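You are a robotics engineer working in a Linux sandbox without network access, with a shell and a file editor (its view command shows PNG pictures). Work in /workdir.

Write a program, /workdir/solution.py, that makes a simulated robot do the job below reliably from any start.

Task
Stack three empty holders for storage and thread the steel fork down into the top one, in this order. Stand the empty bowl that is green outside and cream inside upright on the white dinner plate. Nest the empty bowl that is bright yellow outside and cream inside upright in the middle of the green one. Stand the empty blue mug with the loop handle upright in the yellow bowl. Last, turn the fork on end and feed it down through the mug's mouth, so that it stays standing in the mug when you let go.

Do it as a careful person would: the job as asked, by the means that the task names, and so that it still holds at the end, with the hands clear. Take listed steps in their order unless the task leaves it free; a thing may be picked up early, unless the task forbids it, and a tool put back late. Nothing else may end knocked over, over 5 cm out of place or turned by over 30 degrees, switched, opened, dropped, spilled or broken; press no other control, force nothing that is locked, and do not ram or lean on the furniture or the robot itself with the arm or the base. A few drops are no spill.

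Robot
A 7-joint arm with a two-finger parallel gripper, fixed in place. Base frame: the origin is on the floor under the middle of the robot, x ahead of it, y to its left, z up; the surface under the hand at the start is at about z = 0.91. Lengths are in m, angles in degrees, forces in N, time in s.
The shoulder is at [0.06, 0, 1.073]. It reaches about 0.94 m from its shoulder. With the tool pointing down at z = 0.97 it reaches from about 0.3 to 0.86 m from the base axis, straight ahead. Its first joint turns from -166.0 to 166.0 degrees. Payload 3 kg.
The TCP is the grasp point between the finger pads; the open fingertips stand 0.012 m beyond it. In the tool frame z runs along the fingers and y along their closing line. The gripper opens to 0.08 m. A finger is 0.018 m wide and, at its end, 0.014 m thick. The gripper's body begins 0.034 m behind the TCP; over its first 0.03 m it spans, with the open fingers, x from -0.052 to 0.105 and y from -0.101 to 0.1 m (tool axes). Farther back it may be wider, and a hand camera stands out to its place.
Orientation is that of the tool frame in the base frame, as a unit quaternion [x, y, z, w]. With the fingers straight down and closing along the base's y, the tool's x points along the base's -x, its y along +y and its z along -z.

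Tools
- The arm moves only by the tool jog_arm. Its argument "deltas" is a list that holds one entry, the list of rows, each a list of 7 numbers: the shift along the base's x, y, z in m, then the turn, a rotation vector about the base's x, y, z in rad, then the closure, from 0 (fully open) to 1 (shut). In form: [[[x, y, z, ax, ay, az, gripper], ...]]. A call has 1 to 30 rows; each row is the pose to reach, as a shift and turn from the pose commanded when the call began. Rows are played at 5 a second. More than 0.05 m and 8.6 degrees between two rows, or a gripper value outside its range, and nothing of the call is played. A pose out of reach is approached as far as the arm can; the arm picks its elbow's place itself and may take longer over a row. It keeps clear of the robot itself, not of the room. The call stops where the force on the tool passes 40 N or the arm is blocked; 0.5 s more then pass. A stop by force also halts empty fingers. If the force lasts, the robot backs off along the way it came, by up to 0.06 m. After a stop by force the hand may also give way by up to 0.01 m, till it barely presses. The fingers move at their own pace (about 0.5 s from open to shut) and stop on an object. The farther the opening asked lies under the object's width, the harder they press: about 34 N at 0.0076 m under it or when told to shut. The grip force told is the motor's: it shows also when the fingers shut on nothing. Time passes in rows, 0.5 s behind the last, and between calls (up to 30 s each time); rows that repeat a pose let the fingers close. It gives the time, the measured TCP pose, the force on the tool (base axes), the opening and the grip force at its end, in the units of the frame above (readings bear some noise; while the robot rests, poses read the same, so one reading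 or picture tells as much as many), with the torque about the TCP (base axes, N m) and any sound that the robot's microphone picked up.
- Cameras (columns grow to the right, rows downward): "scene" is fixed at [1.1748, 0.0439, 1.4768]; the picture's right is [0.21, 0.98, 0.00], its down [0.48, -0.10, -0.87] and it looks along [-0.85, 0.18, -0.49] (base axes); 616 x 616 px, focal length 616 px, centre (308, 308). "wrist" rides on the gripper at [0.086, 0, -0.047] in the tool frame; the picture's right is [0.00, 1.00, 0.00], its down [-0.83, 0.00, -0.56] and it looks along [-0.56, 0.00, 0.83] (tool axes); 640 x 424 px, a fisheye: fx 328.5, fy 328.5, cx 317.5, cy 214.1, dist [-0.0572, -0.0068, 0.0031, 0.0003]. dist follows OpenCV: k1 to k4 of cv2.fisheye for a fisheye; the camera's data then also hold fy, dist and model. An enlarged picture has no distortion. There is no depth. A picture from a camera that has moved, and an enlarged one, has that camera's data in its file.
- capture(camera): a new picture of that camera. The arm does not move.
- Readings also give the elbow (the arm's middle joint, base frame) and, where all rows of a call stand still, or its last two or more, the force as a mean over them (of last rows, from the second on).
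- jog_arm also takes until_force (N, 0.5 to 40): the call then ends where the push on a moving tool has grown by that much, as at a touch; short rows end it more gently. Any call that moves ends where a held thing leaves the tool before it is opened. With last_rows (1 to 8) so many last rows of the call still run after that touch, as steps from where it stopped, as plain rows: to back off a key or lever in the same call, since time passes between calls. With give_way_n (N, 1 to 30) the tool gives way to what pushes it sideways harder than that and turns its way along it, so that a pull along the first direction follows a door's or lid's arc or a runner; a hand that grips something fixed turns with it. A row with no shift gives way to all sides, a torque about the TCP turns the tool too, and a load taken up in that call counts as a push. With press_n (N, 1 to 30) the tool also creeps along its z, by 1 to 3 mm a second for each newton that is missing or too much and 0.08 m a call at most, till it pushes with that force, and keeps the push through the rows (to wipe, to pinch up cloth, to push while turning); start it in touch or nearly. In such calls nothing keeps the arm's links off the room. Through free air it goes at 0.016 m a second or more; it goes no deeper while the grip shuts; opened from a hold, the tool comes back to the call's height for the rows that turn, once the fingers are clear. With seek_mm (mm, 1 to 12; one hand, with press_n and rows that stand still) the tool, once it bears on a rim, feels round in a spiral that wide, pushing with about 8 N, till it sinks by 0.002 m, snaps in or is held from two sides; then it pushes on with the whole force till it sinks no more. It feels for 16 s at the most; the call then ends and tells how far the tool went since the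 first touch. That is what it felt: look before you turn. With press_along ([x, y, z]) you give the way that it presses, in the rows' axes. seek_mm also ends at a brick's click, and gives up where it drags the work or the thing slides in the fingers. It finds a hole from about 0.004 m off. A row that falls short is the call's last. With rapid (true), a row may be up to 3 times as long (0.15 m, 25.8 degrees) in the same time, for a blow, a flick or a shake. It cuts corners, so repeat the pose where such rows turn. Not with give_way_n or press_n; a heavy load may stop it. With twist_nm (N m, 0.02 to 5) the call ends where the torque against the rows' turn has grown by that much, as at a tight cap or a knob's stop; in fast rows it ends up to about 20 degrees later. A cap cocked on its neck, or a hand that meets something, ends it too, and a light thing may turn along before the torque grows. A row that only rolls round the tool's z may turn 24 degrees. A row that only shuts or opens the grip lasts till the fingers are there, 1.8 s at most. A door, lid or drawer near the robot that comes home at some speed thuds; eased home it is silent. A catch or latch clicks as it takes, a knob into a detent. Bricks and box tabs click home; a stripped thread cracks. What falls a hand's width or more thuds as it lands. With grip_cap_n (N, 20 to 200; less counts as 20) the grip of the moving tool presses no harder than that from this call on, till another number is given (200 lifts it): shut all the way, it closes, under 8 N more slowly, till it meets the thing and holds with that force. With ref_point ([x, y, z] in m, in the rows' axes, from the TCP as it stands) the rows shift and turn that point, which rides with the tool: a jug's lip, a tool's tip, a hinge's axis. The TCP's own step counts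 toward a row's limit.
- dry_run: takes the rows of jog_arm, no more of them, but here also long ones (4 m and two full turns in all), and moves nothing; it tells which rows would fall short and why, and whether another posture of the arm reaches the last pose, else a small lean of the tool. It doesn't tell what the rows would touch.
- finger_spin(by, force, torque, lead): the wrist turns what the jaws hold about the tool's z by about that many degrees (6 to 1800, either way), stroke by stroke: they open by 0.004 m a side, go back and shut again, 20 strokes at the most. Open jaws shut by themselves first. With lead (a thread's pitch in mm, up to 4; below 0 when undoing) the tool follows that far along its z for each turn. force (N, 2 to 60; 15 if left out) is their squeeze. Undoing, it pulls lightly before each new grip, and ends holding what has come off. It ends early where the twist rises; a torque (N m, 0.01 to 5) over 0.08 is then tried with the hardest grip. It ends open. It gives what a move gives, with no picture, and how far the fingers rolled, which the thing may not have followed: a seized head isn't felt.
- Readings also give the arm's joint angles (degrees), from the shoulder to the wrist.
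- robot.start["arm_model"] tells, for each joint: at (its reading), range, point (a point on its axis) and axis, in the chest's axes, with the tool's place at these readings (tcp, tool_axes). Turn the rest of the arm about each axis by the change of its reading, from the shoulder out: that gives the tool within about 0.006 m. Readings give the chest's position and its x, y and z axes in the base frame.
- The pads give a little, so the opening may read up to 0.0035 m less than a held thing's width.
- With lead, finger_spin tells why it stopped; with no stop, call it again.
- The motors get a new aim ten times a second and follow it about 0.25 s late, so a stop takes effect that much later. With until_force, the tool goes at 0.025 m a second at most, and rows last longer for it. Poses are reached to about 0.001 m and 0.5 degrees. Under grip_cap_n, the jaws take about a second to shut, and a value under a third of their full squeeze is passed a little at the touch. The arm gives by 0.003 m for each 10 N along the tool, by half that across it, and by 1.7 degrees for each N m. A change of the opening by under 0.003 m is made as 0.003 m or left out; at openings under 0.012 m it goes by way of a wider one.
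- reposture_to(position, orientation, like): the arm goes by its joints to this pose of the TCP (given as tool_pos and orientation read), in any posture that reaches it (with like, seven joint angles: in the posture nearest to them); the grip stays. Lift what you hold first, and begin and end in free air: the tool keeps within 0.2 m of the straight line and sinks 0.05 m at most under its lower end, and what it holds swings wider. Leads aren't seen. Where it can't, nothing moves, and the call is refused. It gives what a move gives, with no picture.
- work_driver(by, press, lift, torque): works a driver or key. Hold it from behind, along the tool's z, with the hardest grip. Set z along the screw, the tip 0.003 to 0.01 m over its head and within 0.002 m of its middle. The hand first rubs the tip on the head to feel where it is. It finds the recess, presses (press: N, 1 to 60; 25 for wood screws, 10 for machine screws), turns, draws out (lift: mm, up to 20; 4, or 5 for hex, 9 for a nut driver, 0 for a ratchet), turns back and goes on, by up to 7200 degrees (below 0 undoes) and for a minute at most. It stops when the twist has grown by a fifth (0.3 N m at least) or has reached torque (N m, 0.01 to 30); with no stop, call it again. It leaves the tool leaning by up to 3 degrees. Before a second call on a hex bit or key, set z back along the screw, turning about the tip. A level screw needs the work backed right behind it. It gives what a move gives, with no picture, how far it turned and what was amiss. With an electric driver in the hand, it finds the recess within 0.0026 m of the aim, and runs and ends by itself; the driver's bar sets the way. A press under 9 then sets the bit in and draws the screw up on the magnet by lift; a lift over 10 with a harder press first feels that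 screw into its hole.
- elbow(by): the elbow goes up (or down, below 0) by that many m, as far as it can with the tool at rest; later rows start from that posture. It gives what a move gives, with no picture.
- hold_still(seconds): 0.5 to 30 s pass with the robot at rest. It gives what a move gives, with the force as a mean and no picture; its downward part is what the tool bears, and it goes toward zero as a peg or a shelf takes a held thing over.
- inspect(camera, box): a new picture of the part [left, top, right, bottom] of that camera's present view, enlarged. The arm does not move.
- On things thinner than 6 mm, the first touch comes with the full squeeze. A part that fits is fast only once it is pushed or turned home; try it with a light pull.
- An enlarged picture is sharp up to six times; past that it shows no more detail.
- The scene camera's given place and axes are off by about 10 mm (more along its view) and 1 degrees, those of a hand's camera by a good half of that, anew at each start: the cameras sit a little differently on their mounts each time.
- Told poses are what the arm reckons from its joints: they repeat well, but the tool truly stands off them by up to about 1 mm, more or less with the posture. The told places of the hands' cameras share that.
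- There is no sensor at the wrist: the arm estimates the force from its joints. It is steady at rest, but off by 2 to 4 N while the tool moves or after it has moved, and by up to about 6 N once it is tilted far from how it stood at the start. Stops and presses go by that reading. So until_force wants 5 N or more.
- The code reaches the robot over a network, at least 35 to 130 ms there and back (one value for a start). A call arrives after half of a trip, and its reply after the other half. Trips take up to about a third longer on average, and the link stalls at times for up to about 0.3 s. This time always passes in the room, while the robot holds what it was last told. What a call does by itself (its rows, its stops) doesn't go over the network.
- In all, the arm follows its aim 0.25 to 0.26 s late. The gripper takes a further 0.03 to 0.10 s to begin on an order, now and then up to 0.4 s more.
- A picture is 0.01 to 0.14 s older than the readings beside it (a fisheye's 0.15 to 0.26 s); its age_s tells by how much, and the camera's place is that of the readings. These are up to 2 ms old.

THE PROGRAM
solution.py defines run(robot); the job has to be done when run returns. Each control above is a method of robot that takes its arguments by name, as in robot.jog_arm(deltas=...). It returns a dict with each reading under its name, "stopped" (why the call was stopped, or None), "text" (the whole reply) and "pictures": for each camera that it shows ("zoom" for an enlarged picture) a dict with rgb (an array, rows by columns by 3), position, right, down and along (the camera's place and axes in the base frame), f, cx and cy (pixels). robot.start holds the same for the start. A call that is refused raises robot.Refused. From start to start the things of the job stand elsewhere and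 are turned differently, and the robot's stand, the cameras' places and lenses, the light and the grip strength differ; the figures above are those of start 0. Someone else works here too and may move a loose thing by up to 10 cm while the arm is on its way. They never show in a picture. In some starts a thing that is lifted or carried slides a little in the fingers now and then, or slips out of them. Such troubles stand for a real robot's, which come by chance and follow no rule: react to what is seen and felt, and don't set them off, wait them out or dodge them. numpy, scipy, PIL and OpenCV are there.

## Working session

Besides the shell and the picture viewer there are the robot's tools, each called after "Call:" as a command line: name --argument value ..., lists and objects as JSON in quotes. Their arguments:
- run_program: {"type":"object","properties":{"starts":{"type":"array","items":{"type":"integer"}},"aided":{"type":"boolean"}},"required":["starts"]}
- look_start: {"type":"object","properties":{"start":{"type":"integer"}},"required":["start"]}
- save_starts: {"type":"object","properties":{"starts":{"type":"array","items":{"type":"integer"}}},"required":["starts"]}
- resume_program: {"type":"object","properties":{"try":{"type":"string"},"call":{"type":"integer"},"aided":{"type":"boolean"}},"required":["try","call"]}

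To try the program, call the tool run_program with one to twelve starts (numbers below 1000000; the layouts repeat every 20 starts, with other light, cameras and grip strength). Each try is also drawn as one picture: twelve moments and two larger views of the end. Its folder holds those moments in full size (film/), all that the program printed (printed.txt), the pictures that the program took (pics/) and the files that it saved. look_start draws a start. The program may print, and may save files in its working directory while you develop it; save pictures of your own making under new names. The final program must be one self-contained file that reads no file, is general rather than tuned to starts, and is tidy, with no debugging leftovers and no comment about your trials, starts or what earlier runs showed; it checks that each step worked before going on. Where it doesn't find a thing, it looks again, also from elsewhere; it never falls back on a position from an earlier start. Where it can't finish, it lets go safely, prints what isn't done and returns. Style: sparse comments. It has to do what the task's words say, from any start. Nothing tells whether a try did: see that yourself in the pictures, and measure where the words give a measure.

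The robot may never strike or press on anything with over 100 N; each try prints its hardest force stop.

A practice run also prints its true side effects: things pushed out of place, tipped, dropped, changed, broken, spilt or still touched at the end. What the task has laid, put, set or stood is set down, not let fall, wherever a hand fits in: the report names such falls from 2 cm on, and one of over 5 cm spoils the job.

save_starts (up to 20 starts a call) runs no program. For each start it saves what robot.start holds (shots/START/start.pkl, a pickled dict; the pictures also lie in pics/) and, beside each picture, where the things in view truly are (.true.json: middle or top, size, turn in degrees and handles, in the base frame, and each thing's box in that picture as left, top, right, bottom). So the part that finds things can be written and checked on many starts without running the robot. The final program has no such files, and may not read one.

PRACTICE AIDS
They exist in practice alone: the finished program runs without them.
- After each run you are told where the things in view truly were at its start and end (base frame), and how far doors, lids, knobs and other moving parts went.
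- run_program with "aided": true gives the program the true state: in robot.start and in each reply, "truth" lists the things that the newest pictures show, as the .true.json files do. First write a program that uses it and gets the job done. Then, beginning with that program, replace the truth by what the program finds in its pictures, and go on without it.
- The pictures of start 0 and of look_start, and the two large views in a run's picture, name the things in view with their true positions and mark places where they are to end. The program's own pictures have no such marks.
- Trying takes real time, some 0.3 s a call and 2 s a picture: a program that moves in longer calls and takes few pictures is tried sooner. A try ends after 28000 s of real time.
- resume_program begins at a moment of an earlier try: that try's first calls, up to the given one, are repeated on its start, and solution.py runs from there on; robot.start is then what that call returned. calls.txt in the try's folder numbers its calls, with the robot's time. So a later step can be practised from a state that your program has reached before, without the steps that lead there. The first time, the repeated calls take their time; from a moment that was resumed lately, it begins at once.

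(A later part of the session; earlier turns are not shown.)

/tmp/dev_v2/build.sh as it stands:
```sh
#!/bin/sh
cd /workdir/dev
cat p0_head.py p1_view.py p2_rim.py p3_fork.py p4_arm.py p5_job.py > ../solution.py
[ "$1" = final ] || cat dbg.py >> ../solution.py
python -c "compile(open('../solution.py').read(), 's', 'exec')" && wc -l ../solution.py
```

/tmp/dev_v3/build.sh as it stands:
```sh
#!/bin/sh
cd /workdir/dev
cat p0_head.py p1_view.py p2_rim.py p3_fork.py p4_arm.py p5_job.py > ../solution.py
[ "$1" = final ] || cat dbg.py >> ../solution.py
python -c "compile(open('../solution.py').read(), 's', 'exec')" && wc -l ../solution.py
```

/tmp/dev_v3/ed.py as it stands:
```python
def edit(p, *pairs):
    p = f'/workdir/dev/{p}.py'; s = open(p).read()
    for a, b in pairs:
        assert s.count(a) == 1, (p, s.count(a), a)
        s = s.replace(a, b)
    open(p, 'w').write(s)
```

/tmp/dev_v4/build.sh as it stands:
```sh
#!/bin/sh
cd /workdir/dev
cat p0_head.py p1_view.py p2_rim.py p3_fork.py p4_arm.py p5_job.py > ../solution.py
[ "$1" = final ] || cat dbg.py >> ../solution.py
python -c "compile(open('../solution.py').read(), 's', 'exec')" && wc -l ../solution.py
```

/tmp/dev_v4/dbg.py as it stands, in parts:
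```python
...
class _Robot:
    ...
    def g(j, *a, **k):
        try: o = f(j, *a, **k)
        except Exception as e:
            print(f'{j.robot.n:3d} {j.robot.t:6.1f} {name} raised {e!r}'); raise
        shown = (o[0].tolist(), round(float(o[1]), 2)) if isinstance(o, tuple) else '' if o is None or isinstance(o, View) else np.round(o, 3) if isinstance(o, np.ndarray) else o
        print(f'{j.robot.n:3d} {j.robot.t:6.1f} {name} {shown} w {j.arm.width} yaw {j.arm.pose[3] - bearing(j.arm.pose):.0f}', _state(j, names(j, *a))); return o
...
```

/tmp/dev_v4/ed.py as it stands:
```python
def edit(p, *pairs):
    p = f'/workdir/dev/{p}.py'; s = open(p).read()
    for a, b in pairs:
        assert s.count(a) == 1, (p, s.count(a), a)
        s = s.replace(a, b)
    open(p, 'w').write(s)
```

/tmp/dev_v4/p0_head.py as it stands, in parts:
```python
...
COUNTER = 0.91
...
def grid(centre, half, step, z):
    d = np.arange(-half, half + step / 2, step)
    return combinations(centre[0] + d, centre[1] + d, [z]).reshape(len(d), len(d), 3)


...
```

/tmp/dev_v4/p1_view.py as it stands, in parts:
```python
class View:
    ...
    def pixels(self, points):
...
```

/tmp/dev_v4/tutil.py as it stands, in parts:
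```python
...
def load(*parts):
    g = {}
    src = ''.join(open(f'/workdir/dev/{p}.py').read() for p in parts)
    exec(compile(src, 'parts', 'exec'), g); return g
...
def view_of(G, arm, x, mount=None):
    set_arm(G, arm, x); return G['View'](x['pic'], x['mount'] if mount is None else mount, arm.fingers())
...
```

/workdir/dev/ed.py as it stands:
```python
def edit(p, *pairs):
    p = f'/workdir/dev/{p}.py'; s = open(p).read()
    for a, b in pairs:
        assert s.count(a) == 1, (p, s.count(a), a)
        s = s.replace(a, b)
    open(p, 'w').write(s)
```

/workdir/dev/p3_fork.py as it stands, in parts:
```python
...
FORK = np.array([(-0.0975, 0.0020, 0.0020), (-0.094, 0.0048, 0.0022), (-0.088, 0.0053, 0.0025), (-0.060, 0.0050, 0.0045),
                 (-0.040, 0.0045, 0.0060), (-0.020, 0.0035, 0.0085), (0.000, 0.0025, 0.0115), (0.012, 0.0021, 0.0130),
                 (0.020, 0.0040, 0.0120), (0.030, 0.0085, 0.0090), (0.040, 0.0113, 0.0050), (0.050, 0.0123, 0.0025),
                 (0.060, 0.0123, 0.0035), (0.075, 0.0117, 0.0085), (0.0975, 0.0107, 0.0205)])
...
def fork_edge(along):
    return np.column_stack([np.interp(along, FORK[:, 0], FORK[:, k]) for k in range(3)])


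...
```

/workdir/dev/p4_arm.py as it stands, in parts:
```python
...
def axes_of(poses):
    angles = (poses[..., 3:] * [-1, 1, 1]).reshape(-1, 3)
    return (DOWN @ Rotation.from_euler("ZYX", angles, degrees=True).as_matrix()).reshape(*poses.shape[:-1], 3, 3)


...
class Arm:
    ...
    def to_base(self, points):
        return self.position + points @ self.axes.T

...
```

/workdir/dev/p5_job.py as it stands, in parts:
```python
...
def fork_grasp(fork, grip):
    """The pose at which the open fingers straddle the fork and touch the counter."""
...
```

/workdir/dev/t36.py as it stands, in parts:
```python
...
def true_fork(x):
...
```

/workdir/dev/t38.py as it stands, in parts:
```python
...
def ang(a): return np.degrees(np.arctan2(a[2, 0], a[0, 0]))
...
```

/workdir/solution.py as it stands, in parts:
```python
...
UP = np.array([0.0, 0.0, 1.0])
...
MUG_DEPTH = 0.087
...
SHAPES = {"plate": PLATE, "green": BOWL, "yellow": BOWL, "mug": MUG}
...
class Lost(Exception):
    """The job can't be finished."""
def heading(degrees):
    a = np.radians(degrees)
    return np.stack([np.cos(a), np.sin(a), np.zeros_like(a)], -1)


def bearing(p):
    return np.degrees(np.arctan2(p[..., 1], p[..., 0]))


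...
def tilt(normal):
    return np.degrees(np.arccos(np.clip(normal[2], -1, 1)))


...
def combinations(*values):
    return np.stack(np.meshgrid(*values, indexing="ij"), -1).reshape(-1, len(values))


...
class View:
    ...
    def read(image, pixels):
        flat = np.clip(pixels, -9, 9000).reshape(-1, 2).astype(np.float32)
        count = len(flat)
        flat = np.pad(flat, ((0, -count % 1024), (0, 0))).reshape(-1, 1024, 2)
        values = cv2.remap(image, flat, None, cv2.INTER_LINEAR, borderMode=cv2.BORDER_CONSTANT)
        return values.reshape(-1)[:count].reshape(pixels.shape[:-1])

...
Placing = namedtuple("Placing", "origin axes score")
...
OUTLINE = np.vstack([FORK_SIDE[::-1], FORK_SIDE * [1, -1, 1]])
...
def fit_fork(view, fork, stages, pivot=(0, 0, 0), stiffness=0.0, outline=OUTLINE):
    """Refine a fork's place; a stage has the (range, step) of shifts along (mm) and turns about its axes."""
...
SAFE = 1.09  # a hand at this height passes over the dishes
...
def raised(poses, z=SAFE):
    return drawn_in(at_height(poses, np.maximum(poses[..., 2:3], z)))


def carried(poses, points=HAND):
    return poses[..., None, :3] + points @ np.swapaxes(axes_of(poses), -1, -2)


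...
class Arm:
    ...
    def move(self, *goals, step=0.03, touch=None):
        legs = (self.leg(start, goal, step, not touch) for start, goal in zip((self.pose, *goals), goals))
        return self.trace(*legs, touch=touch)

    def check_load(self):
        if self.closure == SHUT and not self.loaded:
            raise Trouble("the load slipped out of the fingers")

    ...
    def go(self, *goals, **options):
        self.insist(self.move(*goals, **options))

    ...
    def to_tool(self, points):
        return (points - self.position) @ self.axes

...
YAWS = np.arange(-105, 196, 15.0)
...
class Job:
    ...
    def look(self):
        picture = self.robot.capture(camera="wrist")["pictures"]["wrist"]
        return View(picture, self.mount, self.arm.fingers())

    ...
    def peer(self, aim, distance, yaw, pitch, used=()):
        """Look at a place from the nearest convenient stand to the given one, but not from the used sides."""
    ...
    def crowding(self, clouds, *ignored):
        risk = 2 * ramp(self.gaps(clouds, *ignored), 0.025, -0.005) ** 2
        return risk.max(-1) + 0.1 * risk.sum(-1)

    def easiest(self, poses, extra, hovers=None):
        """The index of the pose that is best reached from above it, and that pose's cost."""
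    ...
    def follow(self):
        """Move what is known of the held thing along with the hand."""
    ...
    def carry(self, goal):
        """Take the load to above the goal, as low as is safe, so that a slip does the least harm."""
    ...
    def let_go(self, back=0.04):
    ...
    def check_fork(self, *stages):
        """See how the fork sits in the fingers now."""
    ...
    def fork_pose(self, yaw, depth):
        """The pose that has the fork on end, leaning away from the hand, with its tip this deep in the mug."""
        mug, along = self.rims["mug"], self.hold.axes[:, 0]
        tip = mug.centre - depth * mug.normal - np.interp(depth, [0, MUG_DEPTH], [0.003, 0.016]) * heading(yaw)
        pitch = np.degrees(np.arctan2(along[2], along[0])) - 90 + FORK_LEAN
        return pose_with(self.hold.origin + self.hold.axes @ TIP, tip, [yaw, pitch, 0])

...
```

View /tmp/a.png

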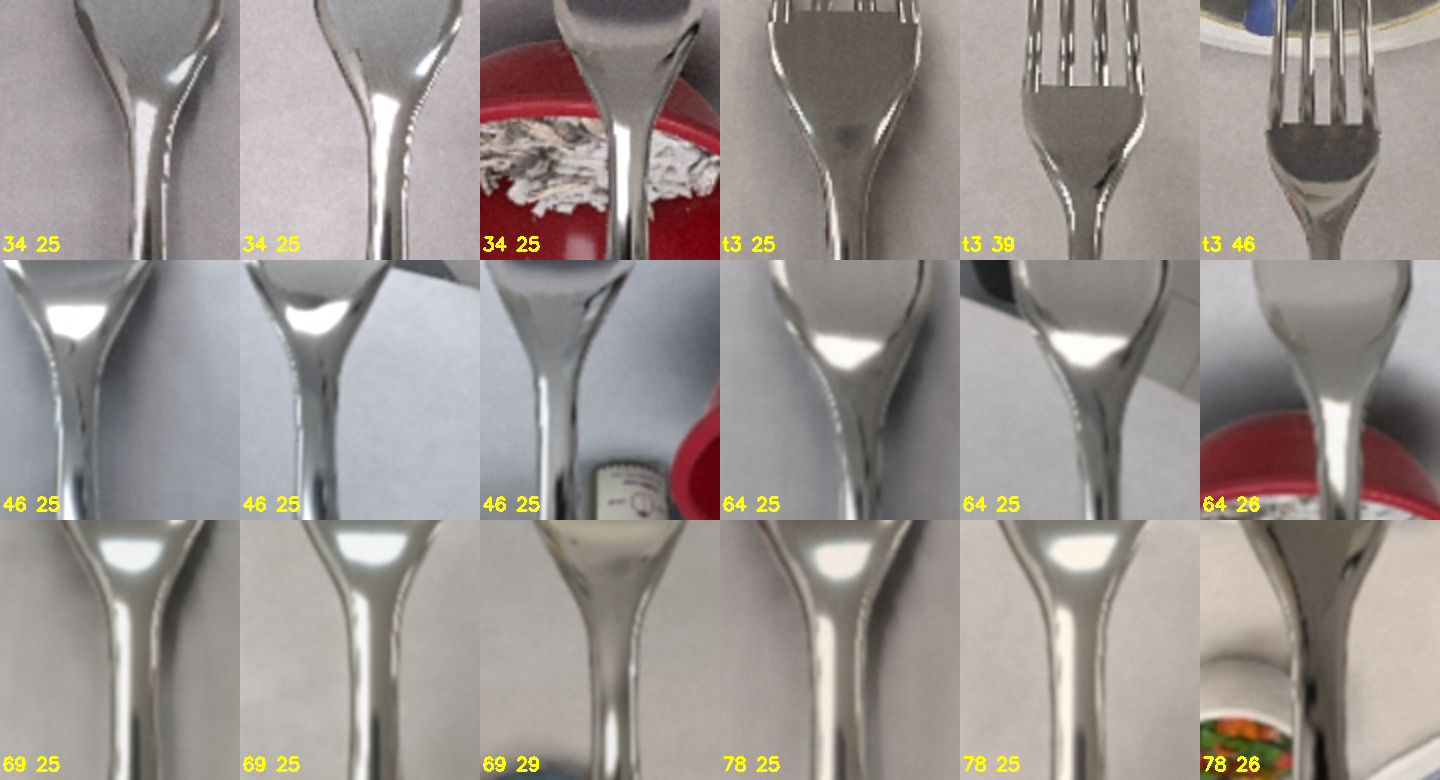

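```bash
cd /workdir/dev && python - <<'E'
from ed import edit
edit('p0_head',
('''# wall, lean and bite: where, how slanted and how deep the rim is pinched
Shape = namedtuple("Shape", "profile seam wall lean bite")''', '''# tilt: the most that counts as upright; wall, lean and bite: where, how slanted and how deep the rim is pinched
Shape = namedtuple("Shape", "profile seam tilt wall lean bite")'''),
('0.0730, 0.0725, 19.0', '0.0730, 7, 0.0725, 19.0'),
('0.0378, 0.0368, 0.0, 0.016)', '0.0378, 9, 0.0368, 0.0, 0.016)'),
('0.1345, 0.0, 0.0, 0.0)', '0.1345, 11, 0.0, 0.0, 0.0)'),
('''slack, tilt: how far off the middle of `within` it may stand
Step = namedtuple("Step", "onto rise within slack tilt")
STEPS = {"green": Step("plate", 0.074, "plate", 0.035, 7), "yellow": Step("green", 0.099, "plate", 0.04, 7),
         "mug": Step("yellow", 0.138, "yellow", 0.02, 11)}''', '''slack: how far off the middle of `within` it may stand
Step = namedtuple("Step", "onto rise within slack")
STEPS = {"green": Step("plate", 0.074, "plate", 0.035), "yellow": Step("green", 0.099, "plate", 0.04),
         "mug": Step("yellow", 0.138, "yellow", 0.02)}'''))
edit('p5_job',
('FORK_LEAN = 20.0\n', 'FORK_LEAN = 20.0\nPINCH = np.array([-0.008, 0.0, 0.0105])  # the corner of the pads, about which a held fork can swing\n'),
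('tilt(self.rims[name].normal) < 11:', 'tilt(self.rims[name].normal) < SHAPES[name].tilt:'),
('tilt(rim.normal) < step.tilt)', 'tilt(rim.normal) < SHAPES[name].tilt)'),
('''    def check_fork(self, *stages):
        """See how the fork sits in the fingers now."""
        arm, view = self.arm, self.look()
        arm.check_load()
        self.follow()
        pivot = (arm.position - self.fork.origin) @ self.fork.axes * [1, 0, 0] + 0.005 * UP
        fork = fit_fork(view, self.fork, stages, pivot, stiffness=0.003)
        if fork.score > 0.5:
            self.hold = Placing(arm.to_tool(fork.origin), arm.axes.T @ fork.axes, fork.score)
''', '''    def check_fork(self, stage=SWING):
        """See how the fork sits in the fingers now, and tell whether that could be made out."""
        arm, view = self.arm, self.look()
        arm.check_load()
        self.follow()
        fork = fit_fork(view, self.fork, [stage], (PINCH - self.hold.origin) @ self.hold.axes, stiffness=0.003)
        if fork.score > 0.5:
            self.hold = Placing(arm.to_tool(fork.origin), arm.axes.T @ fork.axes, fork.score)
        return fork.score > 0.5
'''),
('FORK_LEAN = 20.0\n', 'FORK_LEAN = 20.0\nSWING = dict(y=(1, 0.5), pitch=(60, 1), yaw=(1, 0.5))\n'),
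('''        slipping = dict(x=(24, 2), y=(1, 1), pitch=(44, 2)), dict(x=(2, 0.5), y=(1, 0.5), pitch=(2, 0.5), yaw=(1, 0.5))
''', ''),
('''step=0.02)
        self.check_fork(*slipping)
        yaws''', '''step=0.02)
        self.check_fork()
        yaws'''),
('''        self.check_fork(*slipping)
        seen''', '''        self.check_fork()
        seen'''),
('[0.003, 0.016]', '[0, 0.016]'))
E
cat > e10.py <<'E'


def _stand(self):
    arm, mug = self.arm, self.rims["mug"]
    self.check_fork(dict(x=(8, 0.5), y=(2, 0.5), z=(2, 1), yaw=(2, 0.5)))
    self.carry(arm.pose)
    arm.go(raised(arm.pose, SAFE + 0.02), step=0.02)
    self.check_fork()
    yaws = bearing(mug.centre) + YAWS
    poses, hovers = (np.array([self.fork_pose(yaw, depth) for yaw in yaws]) for depth in (MUG_DEPTH, -0.035))
    extra = self.crowding(carried(poses)) + 0.15 * (1 - heading(yaws) @ self.handle)
    yaw = yaws[self.easiest(poses, extra, hovers)[0]]
    arm.go(self.fork_pose(yaw, -0.035), step=0.02)
    self.check_fork()
    for err in ERRS:
        good = self.hold; R = Rotation.from_euler('y', -err, degrees=True).as_matrix()
        self.hold = Placing(PINCH + R @ (good.origin - PINCH), R @ good.axes, 0)
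        top = self.fork_pose(yaw, -0.04); ps = [self.fork_pose(yaw, d) for d in (0.0, 0.025, 0.05, 0.072, 0.088)]
        arm.go(top); self.hold = good; print('Err', err)
        for p in ps:
            ok = arm.move(p, touch=6); self.check_fork(); self.robot.capture(camera='scene')
            if not ok: break
        if err != ERRS[-1]: arm.go(top); self.check_fork()
    self.let_go(0.07)
    for p, d in ((20, 0), (0, 0), (0, 100), (0, -100), (-15, 50)): self.peer(mug.centre + 0.03 * UP, 0.28, yaw + d, p)
    raise Lost('end')
Job.stand_fork = _stand
ERRS = (0, 8, -8, 15)
E
cd ..; sh dev/build.sh; cat dev/e10.py >> solution.py; grep -n "seek_fork" runs/033_start67/trace.txt runs/033_start71/trace.txt runs/034_start76/trace.txt
```

```text
1420 ../solution.py
runs/033_start67/trace.txt:30: 83  178.1 seek_fork  w 0.0205 yaw -0  fork sc 0.51 e [ 1. -1. -0.] yaw 0 tilt 0/0 |
runs/033_start71/trace.txt:30: 85  179.2 seek_fork  w 0.0197 yaw 102  fork sc 0.67 e [-2.  2. -0.] yaw -0 tilt 0/0 |
runs/034_start76/trace.txt:35:110  221.9 seek_fork  w 0.0202 yaw -72  fork sc 0.67 e [ 2.  1. -0.] yaw 0 tilt 0/0 |
```

Call:
run_program --starts '[78,71,67,76]' --aided true

```text
start 78: the program ran to its end; ended at 273 s after 169 calls; force stops 0; side effects: none; picture: runs/035_start78/film.png
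truly, at the start (base frame, m): cereal bowl middle [0.441, 0.561, 0.944], turned -138.0 degrees; dinner plate middle [0.528, 0.323, 0.922], turned -45.0 degrees; cereal bowl middle [0.674, 0.114, 0.944], turned -41.0 degrees; mug middle [0.222, 0.449, 0.957], turned -30.0 degrees; fork middle [0.258, 0.545, 0.921], turned -37.0 degrees
truly, at the end (base frame, m): cereal bowl middle [0.53, 0.324, 0.95], turned -159.0 degrees; dinner plate middle [0.528, 0.323, 0.922], turned -45.0 degrees; cereal bowl middle [0.529, 0.322, 0.975], turned -34.0 degrees; mug middle [0.542, 0.317, 1.001], turned -26.0 degrees; fork middle [0.531, 0.332, 1.055], turned -178.0 degrees
truly, parts that move: left pan cupboard door turns from 0 (shut) to 108 (open) degrees: 0 at the start, 0 to 0 on the way, 0 at the end
Trying again: the mug is no longer where it was; Err 0; Err 8; Err -8; Err 15; Not done: fork (end)
cpu 32

start 71: the program ran to its end; ended at 294 s after 185 calls; force stops 0; side effects: none; picture: runs/035_start71/film.png
truly, at the start (base frame, m): cereal bowl middle [0.306, 0.54, 0.944], turned 49.0 degrees; dinner plate middle [0.458, 0.323, 0.922], turned -45.0 degrees; cereal bowl middle [0.612, 0.007, 0.944], turned 44.0 degrees; mug middle [0.203, 0.399, 0.957], turned -168.0 degrees; fork middle [0.073, 0.609, 0.921], turned 32.0 degrees
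truly, at the end (base frame, m): cereal bowl middle [0.458, 0.324, 0.95], turned 51.0 degrees; dinner plate middle [0.458, 0.323, 0.922], turned -45.0 degrees; cereal bowl middle [0.456, 0.324, 0.975], turned 49.0 degrees; mug middle [0.443, 0.321, 1.0], turned -167.0 degrees; fork middle [0.568, 0.39, 0.97], turned 29.0 degrees; ramekin middle [0.746, 0.286, 0.939], turned -45.0 degrees
Trying again: the green bowl is no longer where it was; Err 0; Err 8; Err -8; Err 15; Not done: fork (end)
cpu 38

start 67: the program ran to its end; ended at 260 s after 172 calls; force stops 0; side effects: none; picture: runs/035_start67/film.png
truly, at the start (base frame, m): cereal bowl middle [0.412, 0.53, 0.944], turned -49.0 degrees; dinner plate middle [0.528, 0.252, 0.922], turned -45.0 degrees; cereal bowl middle [0.658, 0.017, 0.944], turned -48.0 degrees; mug middle [0.304, 0.382, 0.957], turned -88.0 degrees; fork middle [0.139, 0.507, 0.921], turned 60.0 degrees
truly, at the end (base frame, m): cereal bowl middle [0.53, 0.253, 0.95], turned -75.0 degrees; dinner plate middle [0.528, 0.252, 0.922], turned -45.0 degrees; cereal bowl middle [0.529, 0.252, 0.975], turned -54.0 degrees; mug middle [0.53, 0.238, 1.001], turned -90.0 degrees; fork middle [0.627, 0.331, 0.972], turned 34.0 degrees
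Err 0; Err 8; Err -8; Err 15; Not done: fork (end)
cpu 33

start 76: the program ran to its end; ended at 294 s after 189 calls; force stops 0; side effects: none; picture: runs/035_start76/film.png
truly, at the start (base frame, m): cereal bowl middle [0.4, 0.585, 0.944], turned 148.0 degrees; dinner plate middle [0.528, 0.323, 0.922], turned -45.0 degrees; cereal bowl middle [0.637, 0.073, 0.944], turned 51.0 degrees; mug middle [0.243, 0.488, 0.957], turned 142.0 degrees; fork middle [0.19, 0.577, 0.921], turned 52.0 degrees
truly, at the end (base frame, m): cereal bowl middle [0.533, 0.326, 0.95], turned 124.0 degrees; dinner plate middle [0.528, 0.323, 0.922], turned -45.0 degrees; cereal bowl middle [0.532, 0.325, 0.975], turned 53.0 degrees; mug middle [0.521, 0.332, 1.001], turned 149.0 degrees; fork middle [0.679, 0.356, 0.921], turned -65.0 degrees; ramekin middle [0.817, 0.286, 0.939], turned -45.0 degrees
Trying again: the load slipped out of the fingers; Err 0; Err 8; Err -8; Err 15; Not done: fork (end)
cpu 33
```

```bash
cd /workdir && for s in 78 71 67 76; do echo == $s; grep -A100 "pick_fork" runs/035_start$s/trace.txt | grep "check_fork\|^Err\|!\|?" | sed 's/w 0.*fork sc/sc/; s/hold \[[^]]*\]//; s/yaw[ -0-9]*tilt/t/' | cut -c1-110 | tail -29; done
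```

```text
== 78
== 71
== 67
== 76sed: -e expression #1, char 60: Invalid range end
sed: -e expression #1, char 60: Invalid range end
sed: -e expression #1, char 60: Invalid range end
sed: -e expression #1, char 60: Invalid range end
```

```bash
cd /workdir/dev && cat > t41.py <<'E'
from t38 import *
for f in sorted(glob.glob(f'/workdir/runs/{sys.argv[1]}_*/log.pkl')):
    L = [x for x in pickle.load(open(f, 'rb')) if 'check_fork' in x['by']]
    tr = [l for l in open(f.replace('log.pkl', 'trace.txt')) if 'check_fork' in l]
    print(f.split('/')[3])
    for x, l in list(zip(L, tr))[-24:]:
        t = x['truth']['fork']; w = l.split()
        print(' ', x['n'], f"true {t['tilt'] + x['pose'][4]:.0f} est {w[w.index('ang') + 1]} {w[3]} sc {w[w.index('sc') + 1]} tipz {t['foot_top_z'][0] - 1.048:.3f} mug {x['truth']['mug']['tilt']}", end=' |' if x['n'] % 3 else '\n')
    print()
E
python t41.py 035
```

```text
035_start67
  87 true 26 est 25.4 True sc 0.66 tipz 0.029 mug 3
  90 true 26 est 25.4 True sc 0.69 tipz -0.007 mug 3
  93 true 25 est 31.4 True sc 0.69 tipz -0.032 mug 3
  96 true 26 est 28.4 True sc 0.66 tipz -0.058 mug 3
  99 true 26 est 25.4 True sc 0.70 tipz -0.080 mug 3
  102 true 26 est 29.4 True sc 0.72 tipz -0.096 mug 4
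  105 true 25 est 28.4 True sc 0.66 tipz 0.032 mug 4
  108 true 26 est 24.4 True sc 0.68 tipz 0.005 mug 4
  111 true 26 est 17.4 True sc 0.69 tipz -0.019 mug 4
  114 true 26 est 27.4 True sc 0.68 tipz -0.045 mug 6
  117 true 29 est 31.4 True sc 0.65 tipz -0.071 mug 6
  120 true 31 est 33.4 True sc 0.68 tipz -0.090 mug 6
  123 true 31 est 34.4 True sc 0.66 tipz 0.038 mug 6
  126 true 32 est 33.4 True sc 0.69 tipz -0.011 mug 6
  129 true 28 est 29.4 True sc 0.69 tipz -0.034 mug 4
  132 true 28 est 19.4 True sc 0.68 tipz -0.058 mug 4
  135 true 28 est 30.4 True sc 0.70 tipz -0.080 mug 4
  138 true 26 est 31.4 True sc 0.74 tipz -0.095 mug 4
  141 true 26 est 30.4 True sc 0.66 tipz 0.032 mug 4
  144 true 26 est 30.4 True sc 0.68 tipz 0.019 mug 4
  147 true 26 est 30.4 True sc 0.68 tipz -0.006 mug 4
  150 true 22 est 23.4 True sc 0.71 tipz -0.021 mug 6
  153 true 12 est 25.4 True sc 0.67 tipz -0.024 mug 6
  156 true 7 est 20.4 True sc 0.66 tipz -0.028 mug 6

035_start71
  100 true 25 est 22.9 True sc 0.73 tipz 0.025 mug 1 |  103 true 25 est 23.9 True sc 0.74 tipz -0.011 mug 1 |  106 true 25 est 24.9 True sc 0.73 tipz -0.036 mug 1 |  109 true 24 est 20.9 True sc 0.73 tipz -0.060 mug 1 |  112 true 24 est 17.9 True sc 0.78 tipz -0.082 mug 1 |  115 true 20 est 15.9 True sc 0.80 tipz -0.094 mug 1 |  118 true 20 est 19.9 True sc 0.73 tipz 0.034 mug 1 |  121 true 20 est 15.9 True sc 0.73 tipz 0.000 mug 1 |  124 true 20 est 15.9 True sc 0.69 tipz -0.025 mug 1 |  127 true 20 est 15.9 True sc 0.65 tipz -0.050 mug 1 |  130 true 21 est 15.9 True sc 0.74 tipz -0.073 mug 1 |  133 true 22 est 16.9 True sc 0.81 tipz -0.091 mug 1 |  136 true 22 est 19.9 True sc 0.74 tipz 0.037 mug 1 |  139 true 18 est 16.9 True sc 0.59 tipz -0.014 mug 1 |  142 true 14 est 19.9 True sc 0.70 tipz -0.036 mug 1 |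  145 true 14 est 19.9 True sc 0.66 tipz -0.060 mug 1 |  148 true 14 est 15.9 True sc 0.76 tipz -0.083 mug 1 |  151 true 9 est 11.9 True sc 0.70 tipz -0.094 mug 1 |  154 true 9 est 14.9 True sc 0.65 tipz 0.034 mug 1 |  157 true 10 est 15.9 True sc 0.69 tipz 0.019 mug 1 |  160 true 9 est 16.9 True sc 0.69 tipz -0.005 mug 1 |  163 true 3 est 6.9 True sc 0.63 tipz -0.017 mug 1 |  166 true -6 est -3.1 True sc 0.53 tipz -0.021 mug 1 |  169 true -9 est -7.0 True sc 0.51 tipz -0.029 mug 5 |
035_start76
  103 true 28 est 29.1 True sc 0.73 tipz 0.031 mug 3 |  106 true 28 est 29.1 True sc 0.72 tipz -0.005 mug 3 |  109 true 28 est 28.1 True sc 0.69 tipz -0.029 mug 3 |  112 true 28 est 25.1 True sc 0.66 tipz -0.054 mug 3 |  115 true 28 est 28.1 True sc 0.71 tipz -0.076 mug 3 |  118 true 28 est 24.1 True sc 0.72 tipz -0.092 mug 3 |  121 true 28 est 28.1 True sc 0.72 tipz 0.036 mug 3 |  124 true 28 est 28.1 True sc 0.70 tipz 0.004 mug 3 |  127 true 28 est 28.1 True sc 0.66 tipz -0.022 mug 3 |  130 true 28 est 23.1 True sc 0.67 tipz -0.046 mug 3 |  133 true 29 est 30.1 True sc 0.64 tipz -0.070 mug 4 |  136 true 30 est 25.1 True sc 0.68 tipz -0.086 mug 4 |  139 true 31 est 27.1 True sc 0.64 tipz 0.040 mug 4 |  142 true 28 est 25.1 True sc 0.66 tipz -0.012 mug 2 |  145 true 23 est 25.1 True sc 0.72 tipz -0.034 mug 2 |  148 true 22 est 23.1 True sc 0.73 tipz -0.057 mug 2 |  151 true 22 est 23.1 True sc 0.75 tipz -0.080 mug 2 |  154 true 19 est 23.1 True sc 0.75 tipz -0.093 mug 2 |  157 true 23 est 23.1 True sc 0.65 tipz 0.032 mug 2 |  160 true 23 est 26.1 True sc 0.71 tipz 0.014 mug 2 |  163 true 23 est 25.1 True sc 0.68 tipz -0.011 mug 2 |  166 true 13 est 22.1 True sc 0.68 tipz -0.018 mug 3 |  169 true 5 est 21.1 True sc 0.68 tipz -0.022 mug 3 |  172 true 1 est 20.1 True sc 0.58 tipz -0.028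 mug 6 |
035_start78
  89 true 25 est 24.7 True sc 0.62 tipz -0.138 mug 2 |  92 true 25 est 27.7 True sc 0.57 tipz 0.047 mug 2 |  95 true 29 est 28.7 True sc 0.67 tipz 0.032 mug 2 |  98 true 29 est 29.7 True sc 0.72 tipz -0.001 mug 2 |  101 true 29 est 28.7 True sc 0.76 tipz -0.027 mug 2 |  104 true 30 est 28.7 True sc 0.70 tipz -0.052 mug 2 |  107 true 30 est 29.7 True sc 0.76 tipz -0.073 mug 2 |  110 true 30 est 29.7 True sc 0.75 tipz -0.090 mug 2 |  113 true 30 est 29.7 True sc 0.74 tipz 0.038 mug 2 |  116 true 29 est 27.7 True sc 0.76 tipz 0.009 mug 2 |  119 true 29 est 27.7 True sc 0.68 tipz -0.017 mug 2 |  122 true 30 est 30.7 True sc 0.68 tipz -0.043 mug 2 |  125 true 33 est 32.7 True sc 0.72 tipz -0.067 mug 2 |  128 true 34 est 30.7 True sc 0.73 tipz -0.085 mug 2 |  131 true 34 est 29.7 True sc 0.76 tipz 0.043 mug 2 |  134 true 35 est 33.7 True sc 0.73 tipz -0.002 mug 2 |  137 true 35 est 33.7 True sc 0.73 tipz 0.031 mug 2 |  140 true 34 est 29.7 True sc 0.72 tipz 0.017 mug 2 |  143 true 35 est 29.7 True sc 0.67 tipz -0.007 mug 2 |  146 true 25 est 27.7 True sc 0.62 tipz -0.016 mug 2 |  149 true 19 est 28.7 True sc 0.63 tipz -0.024 mug 3 |  152 true 15 est 33.7 True sc 0.69 tipz -0.033 mug 5 |
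```

```bash
cd /workdir/dev && cat > t42.py <<'E'
from t38 import *
rows = []
for name, seq in C:
    x = seq[0]; v = view_of(G, arm, x)
    eye = arm.to_tool(v.position); top = []
    for a0, along in ((25, -0.064), (25, -0.05), (30, -0.058), (30, -0.05), (30, -0.044), (35, -0.05), (35, -0.044)):
        fork = Placing(np.array([0.6, 0, COUNTER]), np.eye(3), 0); g = fork_grasp(fork, (1, a0, 0, along)); ax = axes_of(g)
        s = np.arange(0, 0.0975, 0.001); pts = arm.to_base((fork.origin + fork_edge(s) * [1, 0, 1] - g[:3]) @ ax)
        top.append(s[v.pixels(pts)[:, 1] > 3].max())
    rows.append([*eye, v.focal[0], v.middle[1], *top])
rows = np.array(rows); np.set_printoptions(suppress=True, linewidth=150)
print(rows.min(0).round(3)); print(np.median(rows, 0).round(3)); print(rows.max(0).round(3))
ims = []
for name, seq in C:
    x = seq[-1]; h, a = true_fork(x)
    if ang(a) > 44 and len(ims) < 6:
        v = view_of(G, arm, x); o, A = arm.to_base(h), arm.axes @ a
        pts = grid([0.05, 0], 0.06, 0.0002, 0)[:, 200:401]; pts[..., 2] = np.interp(pts[..., 0], FORK[:, 0], FORK[:, 2])
        px = v.pixels(o + pts @ A.T).astype(np.float32); im = cv2.remap(np.ascontiguousarray(v.rgb), px, None, cv2.INTER_CUBIC)
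        for s in (0.04, 0.05, 0.06, 0.0975): cv2.line(im, (0, int((s + 0.01) / 0.0002)), (25, int((s + 0.01) / 0.0002)), (255, 0, 0), 1)
        ims.append(im)
cv2.imwrite('/tmp/a.png', np.hstack(ims)[..., ::-1])
E
python t42.py
```

```text
[  0.074  -0.008  -0.06  328.5   214.1     0.026   0.043   0.041   0.05    0.056   0.057   0.062]
[  0.083   0.     -0.049 328.5   214.1     0.038   0.053   0.052   0.059   0.064   0.066   0.071]
[  0.097   0.012  -0.032 328.5   214.1     0.056   0.068   0.067   0.074   0.078   0.08    0.084]
```

View /tmp/a.png

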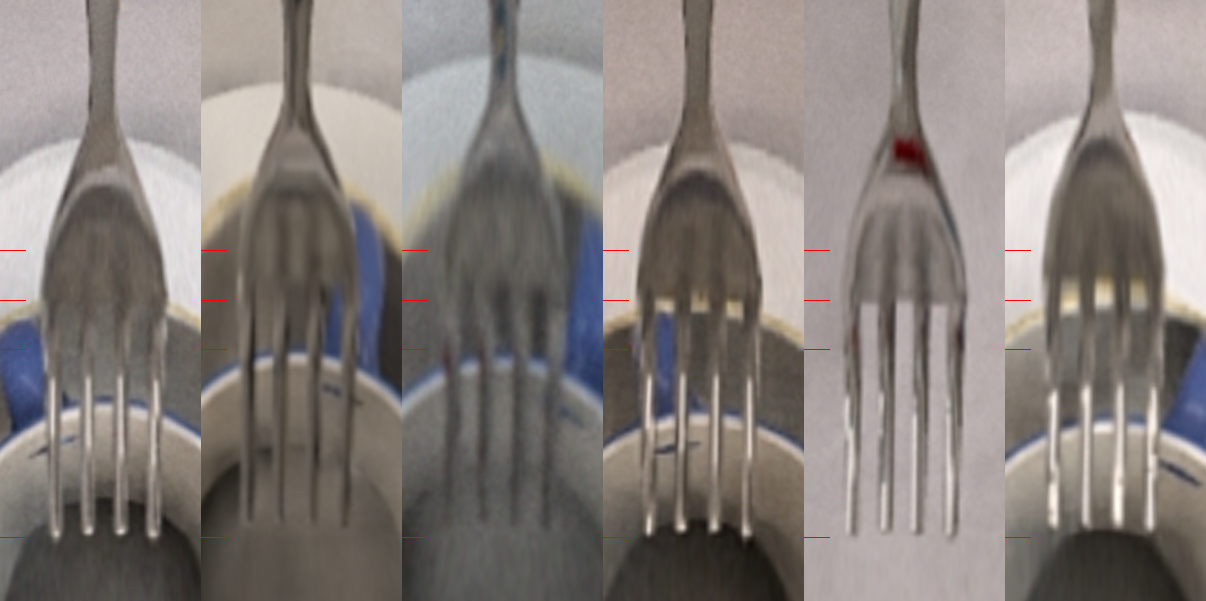

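```bash
cd /workdir/dev && python - <<'E'
from ed import edit
edit('p5_job', ('[(1, 30, 0, -0.058), (1, 25, 0, -0.064)]', '[(1, 35, 0, -0.05), (1, 30, 0, -0.045)]'), ('FORK_LEAN = 20.0', 'FORK_LEAN = 22.0'),
 ('stiffness=0.003)\n', 'stiffness=0.001, outline=COMB)\n'))
edit('p3_fork', ('FLANK = ', '''SLOT = np.vstack([fork_edge(np.arange(0.096, 0.05, -0.004)) * [1, 0, 1] - [0, 0.0022, 0],
                  combinations([0.049], np.linspace(-0.0016, 0.0016, 7), [0.0025]),
                  fork_edge(np.arange(0.052, 0.097, 0.004)) * [1, 0, 1] + [0, 0.0022, 0]])
COMB = np.vstack([OUTLINE, *(SLOT + [0, side, 0] for side in (-0.007, 0, 0.007))])
FLANK = '''))
E
python - <<'E'
s = open('/workdir/dev/e10.py').read()
s = s.replace("ERRS = (0, 8, -8, 15)", "ERRS = (0, 'x')").replace("    for err in ERRS:\n", "    ERRS = (0, (0, 15, 18, -16)[int(np.asarray(self.robot.start['pictures']['scene']['rgb']).sum()) % 4] + 0.1)\n    for err in ERRS:\n").replace("; self.robot.capture(camera='scene')", "").replace("(0.0, 0.025, 0.05, 0.072, 0.088)", "(0.0, 0.04, 0.072, 0.088)")
open('/workdir/dev/e10.py', 'w').write(s)
E
cd ..; sh dev/build.sh; cat dev/e10.py >> solution.py
```

```text
1424 ../solution.py
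```

Call:
run_program --starts '[78,69,67,64,34,46,80,81,82,83]' --aided true

```text
start 78: the program ran to its end; ended at 279 s after 145 calls; force stops 0; side effects: none; picture: runs/036_start78/film.png
truly, at the start (base frame, m): cereal bowl middle [0.441, 0.561, 0.944], turned -138.0 degrees; dinner plate middle [0.528, 0.323, 0.922], turned -45.0 degrees; cereal bowl middle [0.674, 0.114, 0.944], turned -41.0 degrees; mug middle [0.222, 0.449, 0.957], turned -30.0 degrees; fork middle [0.258, 0.545, 0.921], turned -37.0 degrees
truly, at the end (base frame, m): cereal bowl middle [0.529, 0.324, 0.95], turned -158.0 degrees; dinner plate middle [0.528, 0.323, 0.922], turned -45.0 degrees; cereal bowl middle [0.528, 0.325, 0.975], turned -34.0 degrees; mug middle [0.54, 0.32, 1.001], turned -23.0 degrees; fork middle [0.542, 0.334, 1.055], turned -168.0 degrees
truly, parts that move: left pan cupboard door turns from 0 (shut) to 108 (open) degrees: 0 at the start, 0 to 0 on the way, 0 at the end
Trying again: the mug is no longer where it was; Trying again: the load slipped out of the fingers; Err 0; Err 18.1; Not done: fork (end)
cpu 37

start 69: the program ran to its end; ended at 332 s after 176 calls; force stops 0; side effects: none; picture: runs/036_start69/film.png
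truly, at the start (base frame, m): cereal bowl middle [0.385, 0.561, 0.944], turned 143.0 degrees; dinner plate middle [0.554, 0.387, 0.922], turned -140.0 degrees; cereal bowl middle [0.691, 0.159, 0.944], turned -45.0 degrees; mug middle [0.217, 0.46, 0.957], turned 96.0 degrees; fork middle [0.188, 0.74, 0.921], turned -34.0 degrees
truly, at the end (base frame, m): cereal bowl middle [0.555, 0.387, 0.95], turned 143.0 degrees; dinner plate middle [0.554, 0.387, 0.922], turned -140.0 degrees; cereal bowl middle [0.554, 0.388, 0.975], turned -49.0 degrees; mug middle [0.552, 0.4, 1.002], turned 99.0 degrees; fork middle [0.54, 0.404, 1.042], turned -54.0 degrees; ramekin middle [0.817, 0.287, 0.939], turned -45.0 degrees
truly, parts that move: top worktop unit drawer slides from 0 (shut) to 475 (open) mm: 0 at the start, 0 to 0 on the way, 0 at the end; second worktop unit drawer slides from 0 (shut) to 475 (open) mm: 0 at the start, 0 to 0 on the way, 0 at the end
Trying again: the load slipped out of the fingers; Trying again: the load slipped out of the fingers; Trying again: the load slipped out of the fingers; Err 0; Err 0.1; Not done: fork (end)
cpu 38

start 67: the program ran to its end; ended at 235 s after 122 calls; force stops 0; side effects: none; picture: runs/036_start67/film.png
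truly, at the start (base frame, m): cereal bowl middle [0.412, 0.53, 0.944], turned -49.0 degrees; dinner plate middle [0.528, 0.252, 0.922], turned -45.0 degrees; cereal bowl middle [0.658, 0.017, 0.944], turned -48.0 degrees; mug middle [0.304, 0.382, 0.957], turned -88.0 degrees; fork middle [0.139, 0.507, 0.921], turned 60.0 degrees
truly, at the end (base frame, m): cereal bowl middle [0.529, 0.254, 0.95], turned -75.0 degrees; dinner plate middle [0.528, 0.252, 0.922], turned -45.0 degrees; cereal bowl middle [0.529, 0.254, 0.975], turned -54.0 degrees; mug middle [0.528, 0.242, 1.002], turned -88.0 degrees; fork middle [0.501, 0.25, 1.042], turned 25.0 degrees
Err 0; Err 0.1; Not done: fork (end)
cpu 35

start 64: the program ran to its end; ended at 248 s after 125 calls; force stops 0; side effects: none; picture: runs/036_start64/film.png
truly, at the start (base frame, m): cereal bowl middle [0.39, 0.546, 0.944], turned -132.0 degrees; dinner plate middle [0.493, 0.288, 0.922], turned -45.0 degrees; cereal bowl middle [0.622, 0.079, 0.944], turned 137.0 degrees; mug middle [0.205, 0.427, 0.957], turned 91.0 degrees; fork middle [0.059, 0.607, 0.921], turned -107.0 degrees
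truly, at the end (base frame, m): cereal bowl middle [0.495, 0.29, 0.95], turned -156.0 degrees; dinner plate middle [0.493, 0.288, 0.922], turned -45.0 degrees; cereal bowl middle [0.493, 0.29, 0.975], turned 126.0 degrees; mug middle [0.492, 0.302, 1.002], turned 93.0 degrees; fork middle [0.502, 0.31, 1.042], turned -107.0 degrees; ramekin middle [0.781, 0.251, 0.939], turned -45.0 degrees
truly, parts that move: top worktop unit drawer slides from 0 (shut) to 475 (open) mm: 0 at the start, 0 to 0 on the way, 0 at the end; second worktop unit drawer slides from 0 (shut) to 475 (open) mm: 0 at the start, 0 to 0 on the way, 0 at the end
Err 0; Err 0.1; Not done: fork (end)
cpu 32

start 34: the program ran to its end; ended at 320 s after 163 calls; force stops 0; side effects: none; picture: runs/036_start34/film.png
truly, at the start (base frame, m): cereal bowl middle [0.375, 0.587, 0.944], turned -45.0 degrees; dinner plate middle [0.515, 0.4, 0.922], turned -48.0 degrees; cereal bowl middle [0.617, 0.135, 0.944], turned 85.0 degrees; mug middle [0.257, 0.467, 0.957], turned -10.0 degrees; fork middle [0.134, 0.694, 0.921], turned -99.0 degrees
truly, at the end (base frame, m): cereal bowl middle [0.513, 0.404, 0.95], turned -46.0 degrees; dinner plate middle [0.515, 0.4, 0.922], turned -48.0 degrees; cereal bowl middle [0.511, 0.405, 0.975], turned 89.0 degrees; mug middle [0.523, 0.404, 1.001], turned -6.0 degrees; fork middle [0.493, 0.399, 1.055], turned 36.0 degrees
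Trying again: the yellow bowl is no longer where it was; Trying again: the load slipped out of the fingers; Err 0; Err 18.1; Not done: fork (end)
cpu 39

start 46: the program ran to its end; ended at 298 s after 147 calls; force stops 0; side effects: none; picture: runs/036_start46/film.png
truly, at the start (base frame, m): cereal bowl middle [0.316, 0.568, 0.944], turned -80.0 degrees; dinner plate middle [0.526, 0.354, 0.922], turned -44.0 degrees; cereal bowl middle [0.605, 0.068, 0.944], turned 141.0 degrees; mug middle [0.188, 0.409, 0.957], turned 28.0 degrees; fork middle [0.157, 0.597, 0.921], turned -134.0 degrees
truly, at the end (base frame, m): cereal bowl middle [0.528, 0.354, 0.95], turned -85.0 degrees; dinner plate middle [0.526, 0.354, 0.922], turned -44.0 degrees; cereal bowl middle [0.531, 0.354, 0.975], turned 155.0 degrees; mug middle [0.543, 0.36, 1.001], turned 22.0 degrees; fork middle [0.405, 0.299, 0.938], turned -109.0 degrees; ramekin middle [0.746, 0.286, 0.939], turned -45.0 degrees
truly, parts that move: top worktop unit drawer slides from 0 (shut) to 475 (open) mm: 0 at the start, 0 to 0 on the way, 0 at the end; left pan cupboard door turns from 0 (shut) to 108 (open) degrees: 0 at the start, 0 to 0 on the way, 0 at the end
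Trying again: the green bowl is no longer where it was; Err 0; Err 18.1; Not done: fork (end)
cpu 35

start 80: the program ran to its end; ended at 283 s after 140 calls; force stops 0; side effects: none; picture: runs/036_start80/film.png
truly, at the start (base frame, m): cereal bowl middle [0.386, 0.482, 0.944], turned 161.0 degrees; dinner plate middle [0.528, 0.252, 0.922], turned -45.0 degrees; cereal bowl middle [0.686, 0.12, 0.944], turned -45.0 degrees; mug middle [0.203, 0.384, 0.957], turned 134.0 degrees; fork middle [0.191, 0.536, 0.921], turned -137.0 degrees
truly, at the end (base frame, m): cereal bowl middle [0.53, 0.252, 0.95], turned 121.0 degrees; dinner plate middle [0.528, 0.252, 0.922], turned -45.0 degrees; cereal bowl middle [0.529, 0.252, 0.975], turned -42.0 degrees; mug middle [0.52, 0.262, 1.001], turned 127.0 degrees; fork middle [0.522, 0.268, 1.054], turned -66.0 degrees; ramekin middle [0.817, 0.216, 0.939], turned -45.0 degrees
truly, parts that move: top worktop unit drawer slides from 0 (shut) to 475 (open) mm: 0 at the start, 0 to 0 on the way, 0 at the end
Err 0; Err 15.1; Not done: fork (end)
cpu 35

start 81: the program ran to its end; ended at 252 s after 125 calls; force stops 0; side effects: none; picture: runs/036_start81/film.png
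truly, at the start (base frame, m): cereal bowl middle [0.44, 0.571, 0.944], turned 137.0 degrees; dinner plate middle [0.564, 0.359, 0.922], turned -45.0 degrees; cereal bowl middle [0.708, 0.125, 0.944], turned 137.0 degrees; mug middle [0.254, 0.524, 0.957], turned -10.0 degrees; fork middle [0.166, 0.721, 0.921], turned 26.0 degrees
truly, at the end (base frame, m): cereal bowl middle [0.564, 0.358, 0.95], turned 115.0 degrees; dinner plate middle [0.564, 0.359, 0.922], turned -45.0 degrees; cereal bowl middle [0.563, 0.358, 0.975], turned 142.0 degrees; mug middle [0.575, 0.353, 1.001], turned -15.0 degrees; fork middle [0.575, 0.374, 1.043], turned -135.0 degrees
truly, parts that move: top worktop unit drawer slides from 0 (shut) to 475 (open) mm: 0 at the start, 0 to 0 on the way, 0 at the end
Err 0; Err 15.1; Not done: fork (end)
cpu 32

start 82: the program ran to its end; ended at 291 s after 142 calls; force stops 0; side effects: none; picture: runs/036_start82/film.png
truly, at the start (base frame, m): cereal bowl middle [0.361, 0.632, 0.944], turned -133.0 degrees; dinner plate middle [0.457, 0.303, 0.922], turned -43.0 degrees; cereal bowl middle [0.627, 0.097, 0.944], turned 4.0 degrees; mug middle [0.18, 0.545, 0.957], turned 133.0 degrees; fork middle [0.173, 0.774, 0.921], turned -32.0 degrees
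truly, at the end (base frame, m): cereal bowl middle [0.456, 0.303, 0.95], turned -144.0 degrees; dinner plate middle [0.457, 0.303, 0.922], turned -43.0 degrees; cereal bowl middle [0.459, 0.302, 0.975], turned 1.0 degrees; mug middle [0.452, 0.313, 1.002], turned 128.0 degrees; fork middle [0.442, 0.313, 1.043], turned -27.0 degrees; ramekin middle [0.781, 0.322, 0.939], turned -45.0 degrees
Err 0; Err 0.1; Not done: fork (end)
cpu 38

start 83: the program ran to its end; ended at 247 s after 124 calls; force stops 0; side effects: none; picture: runs/036_start83/film.png
truly, at the start (base frame, m): cereal bowl middle [0.661, 0.168, 0.944], turned 21.0 degrees; dinner plate middle [0.552, -0.095, 0.922], turned -90.0 degrees; cereal bowl middle [0.502, -0.359, 0.944], turned -23.0 degrees; mug middle [0.452, 0.135, 0.957], turned 45.0 degrees; fork middle [0.437, 0.369, 0.921], turned -114.0 degrees
truly, at the end (base frame, m): cereal bowl middle [0.554, -0.094, 0.95], turned 12.0 degrees; dinner plate middle [0.552, -0.095, 0.922], turned -90.0 degrees; cereal bowl middle [0.554, -0.096, 0.975], turned -13.0 degrees; mug middle [0.564, -0.086, 1.0], turned 47.0 degrees; fork middle [0.551, -0.093, 1.054], turned -116.0 degrees; ramekin middle [0.73, -0.325, 0.939], turned -90.0 degrees
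truly, parts that move: top worktop unit drawer slides from 0 (shut) to 475 (open) mm: 0 at the start, 0 to 0 on the way, 0 at the end
Err 0; Err 18.1; Not done: fork (end)
cpu 34
```

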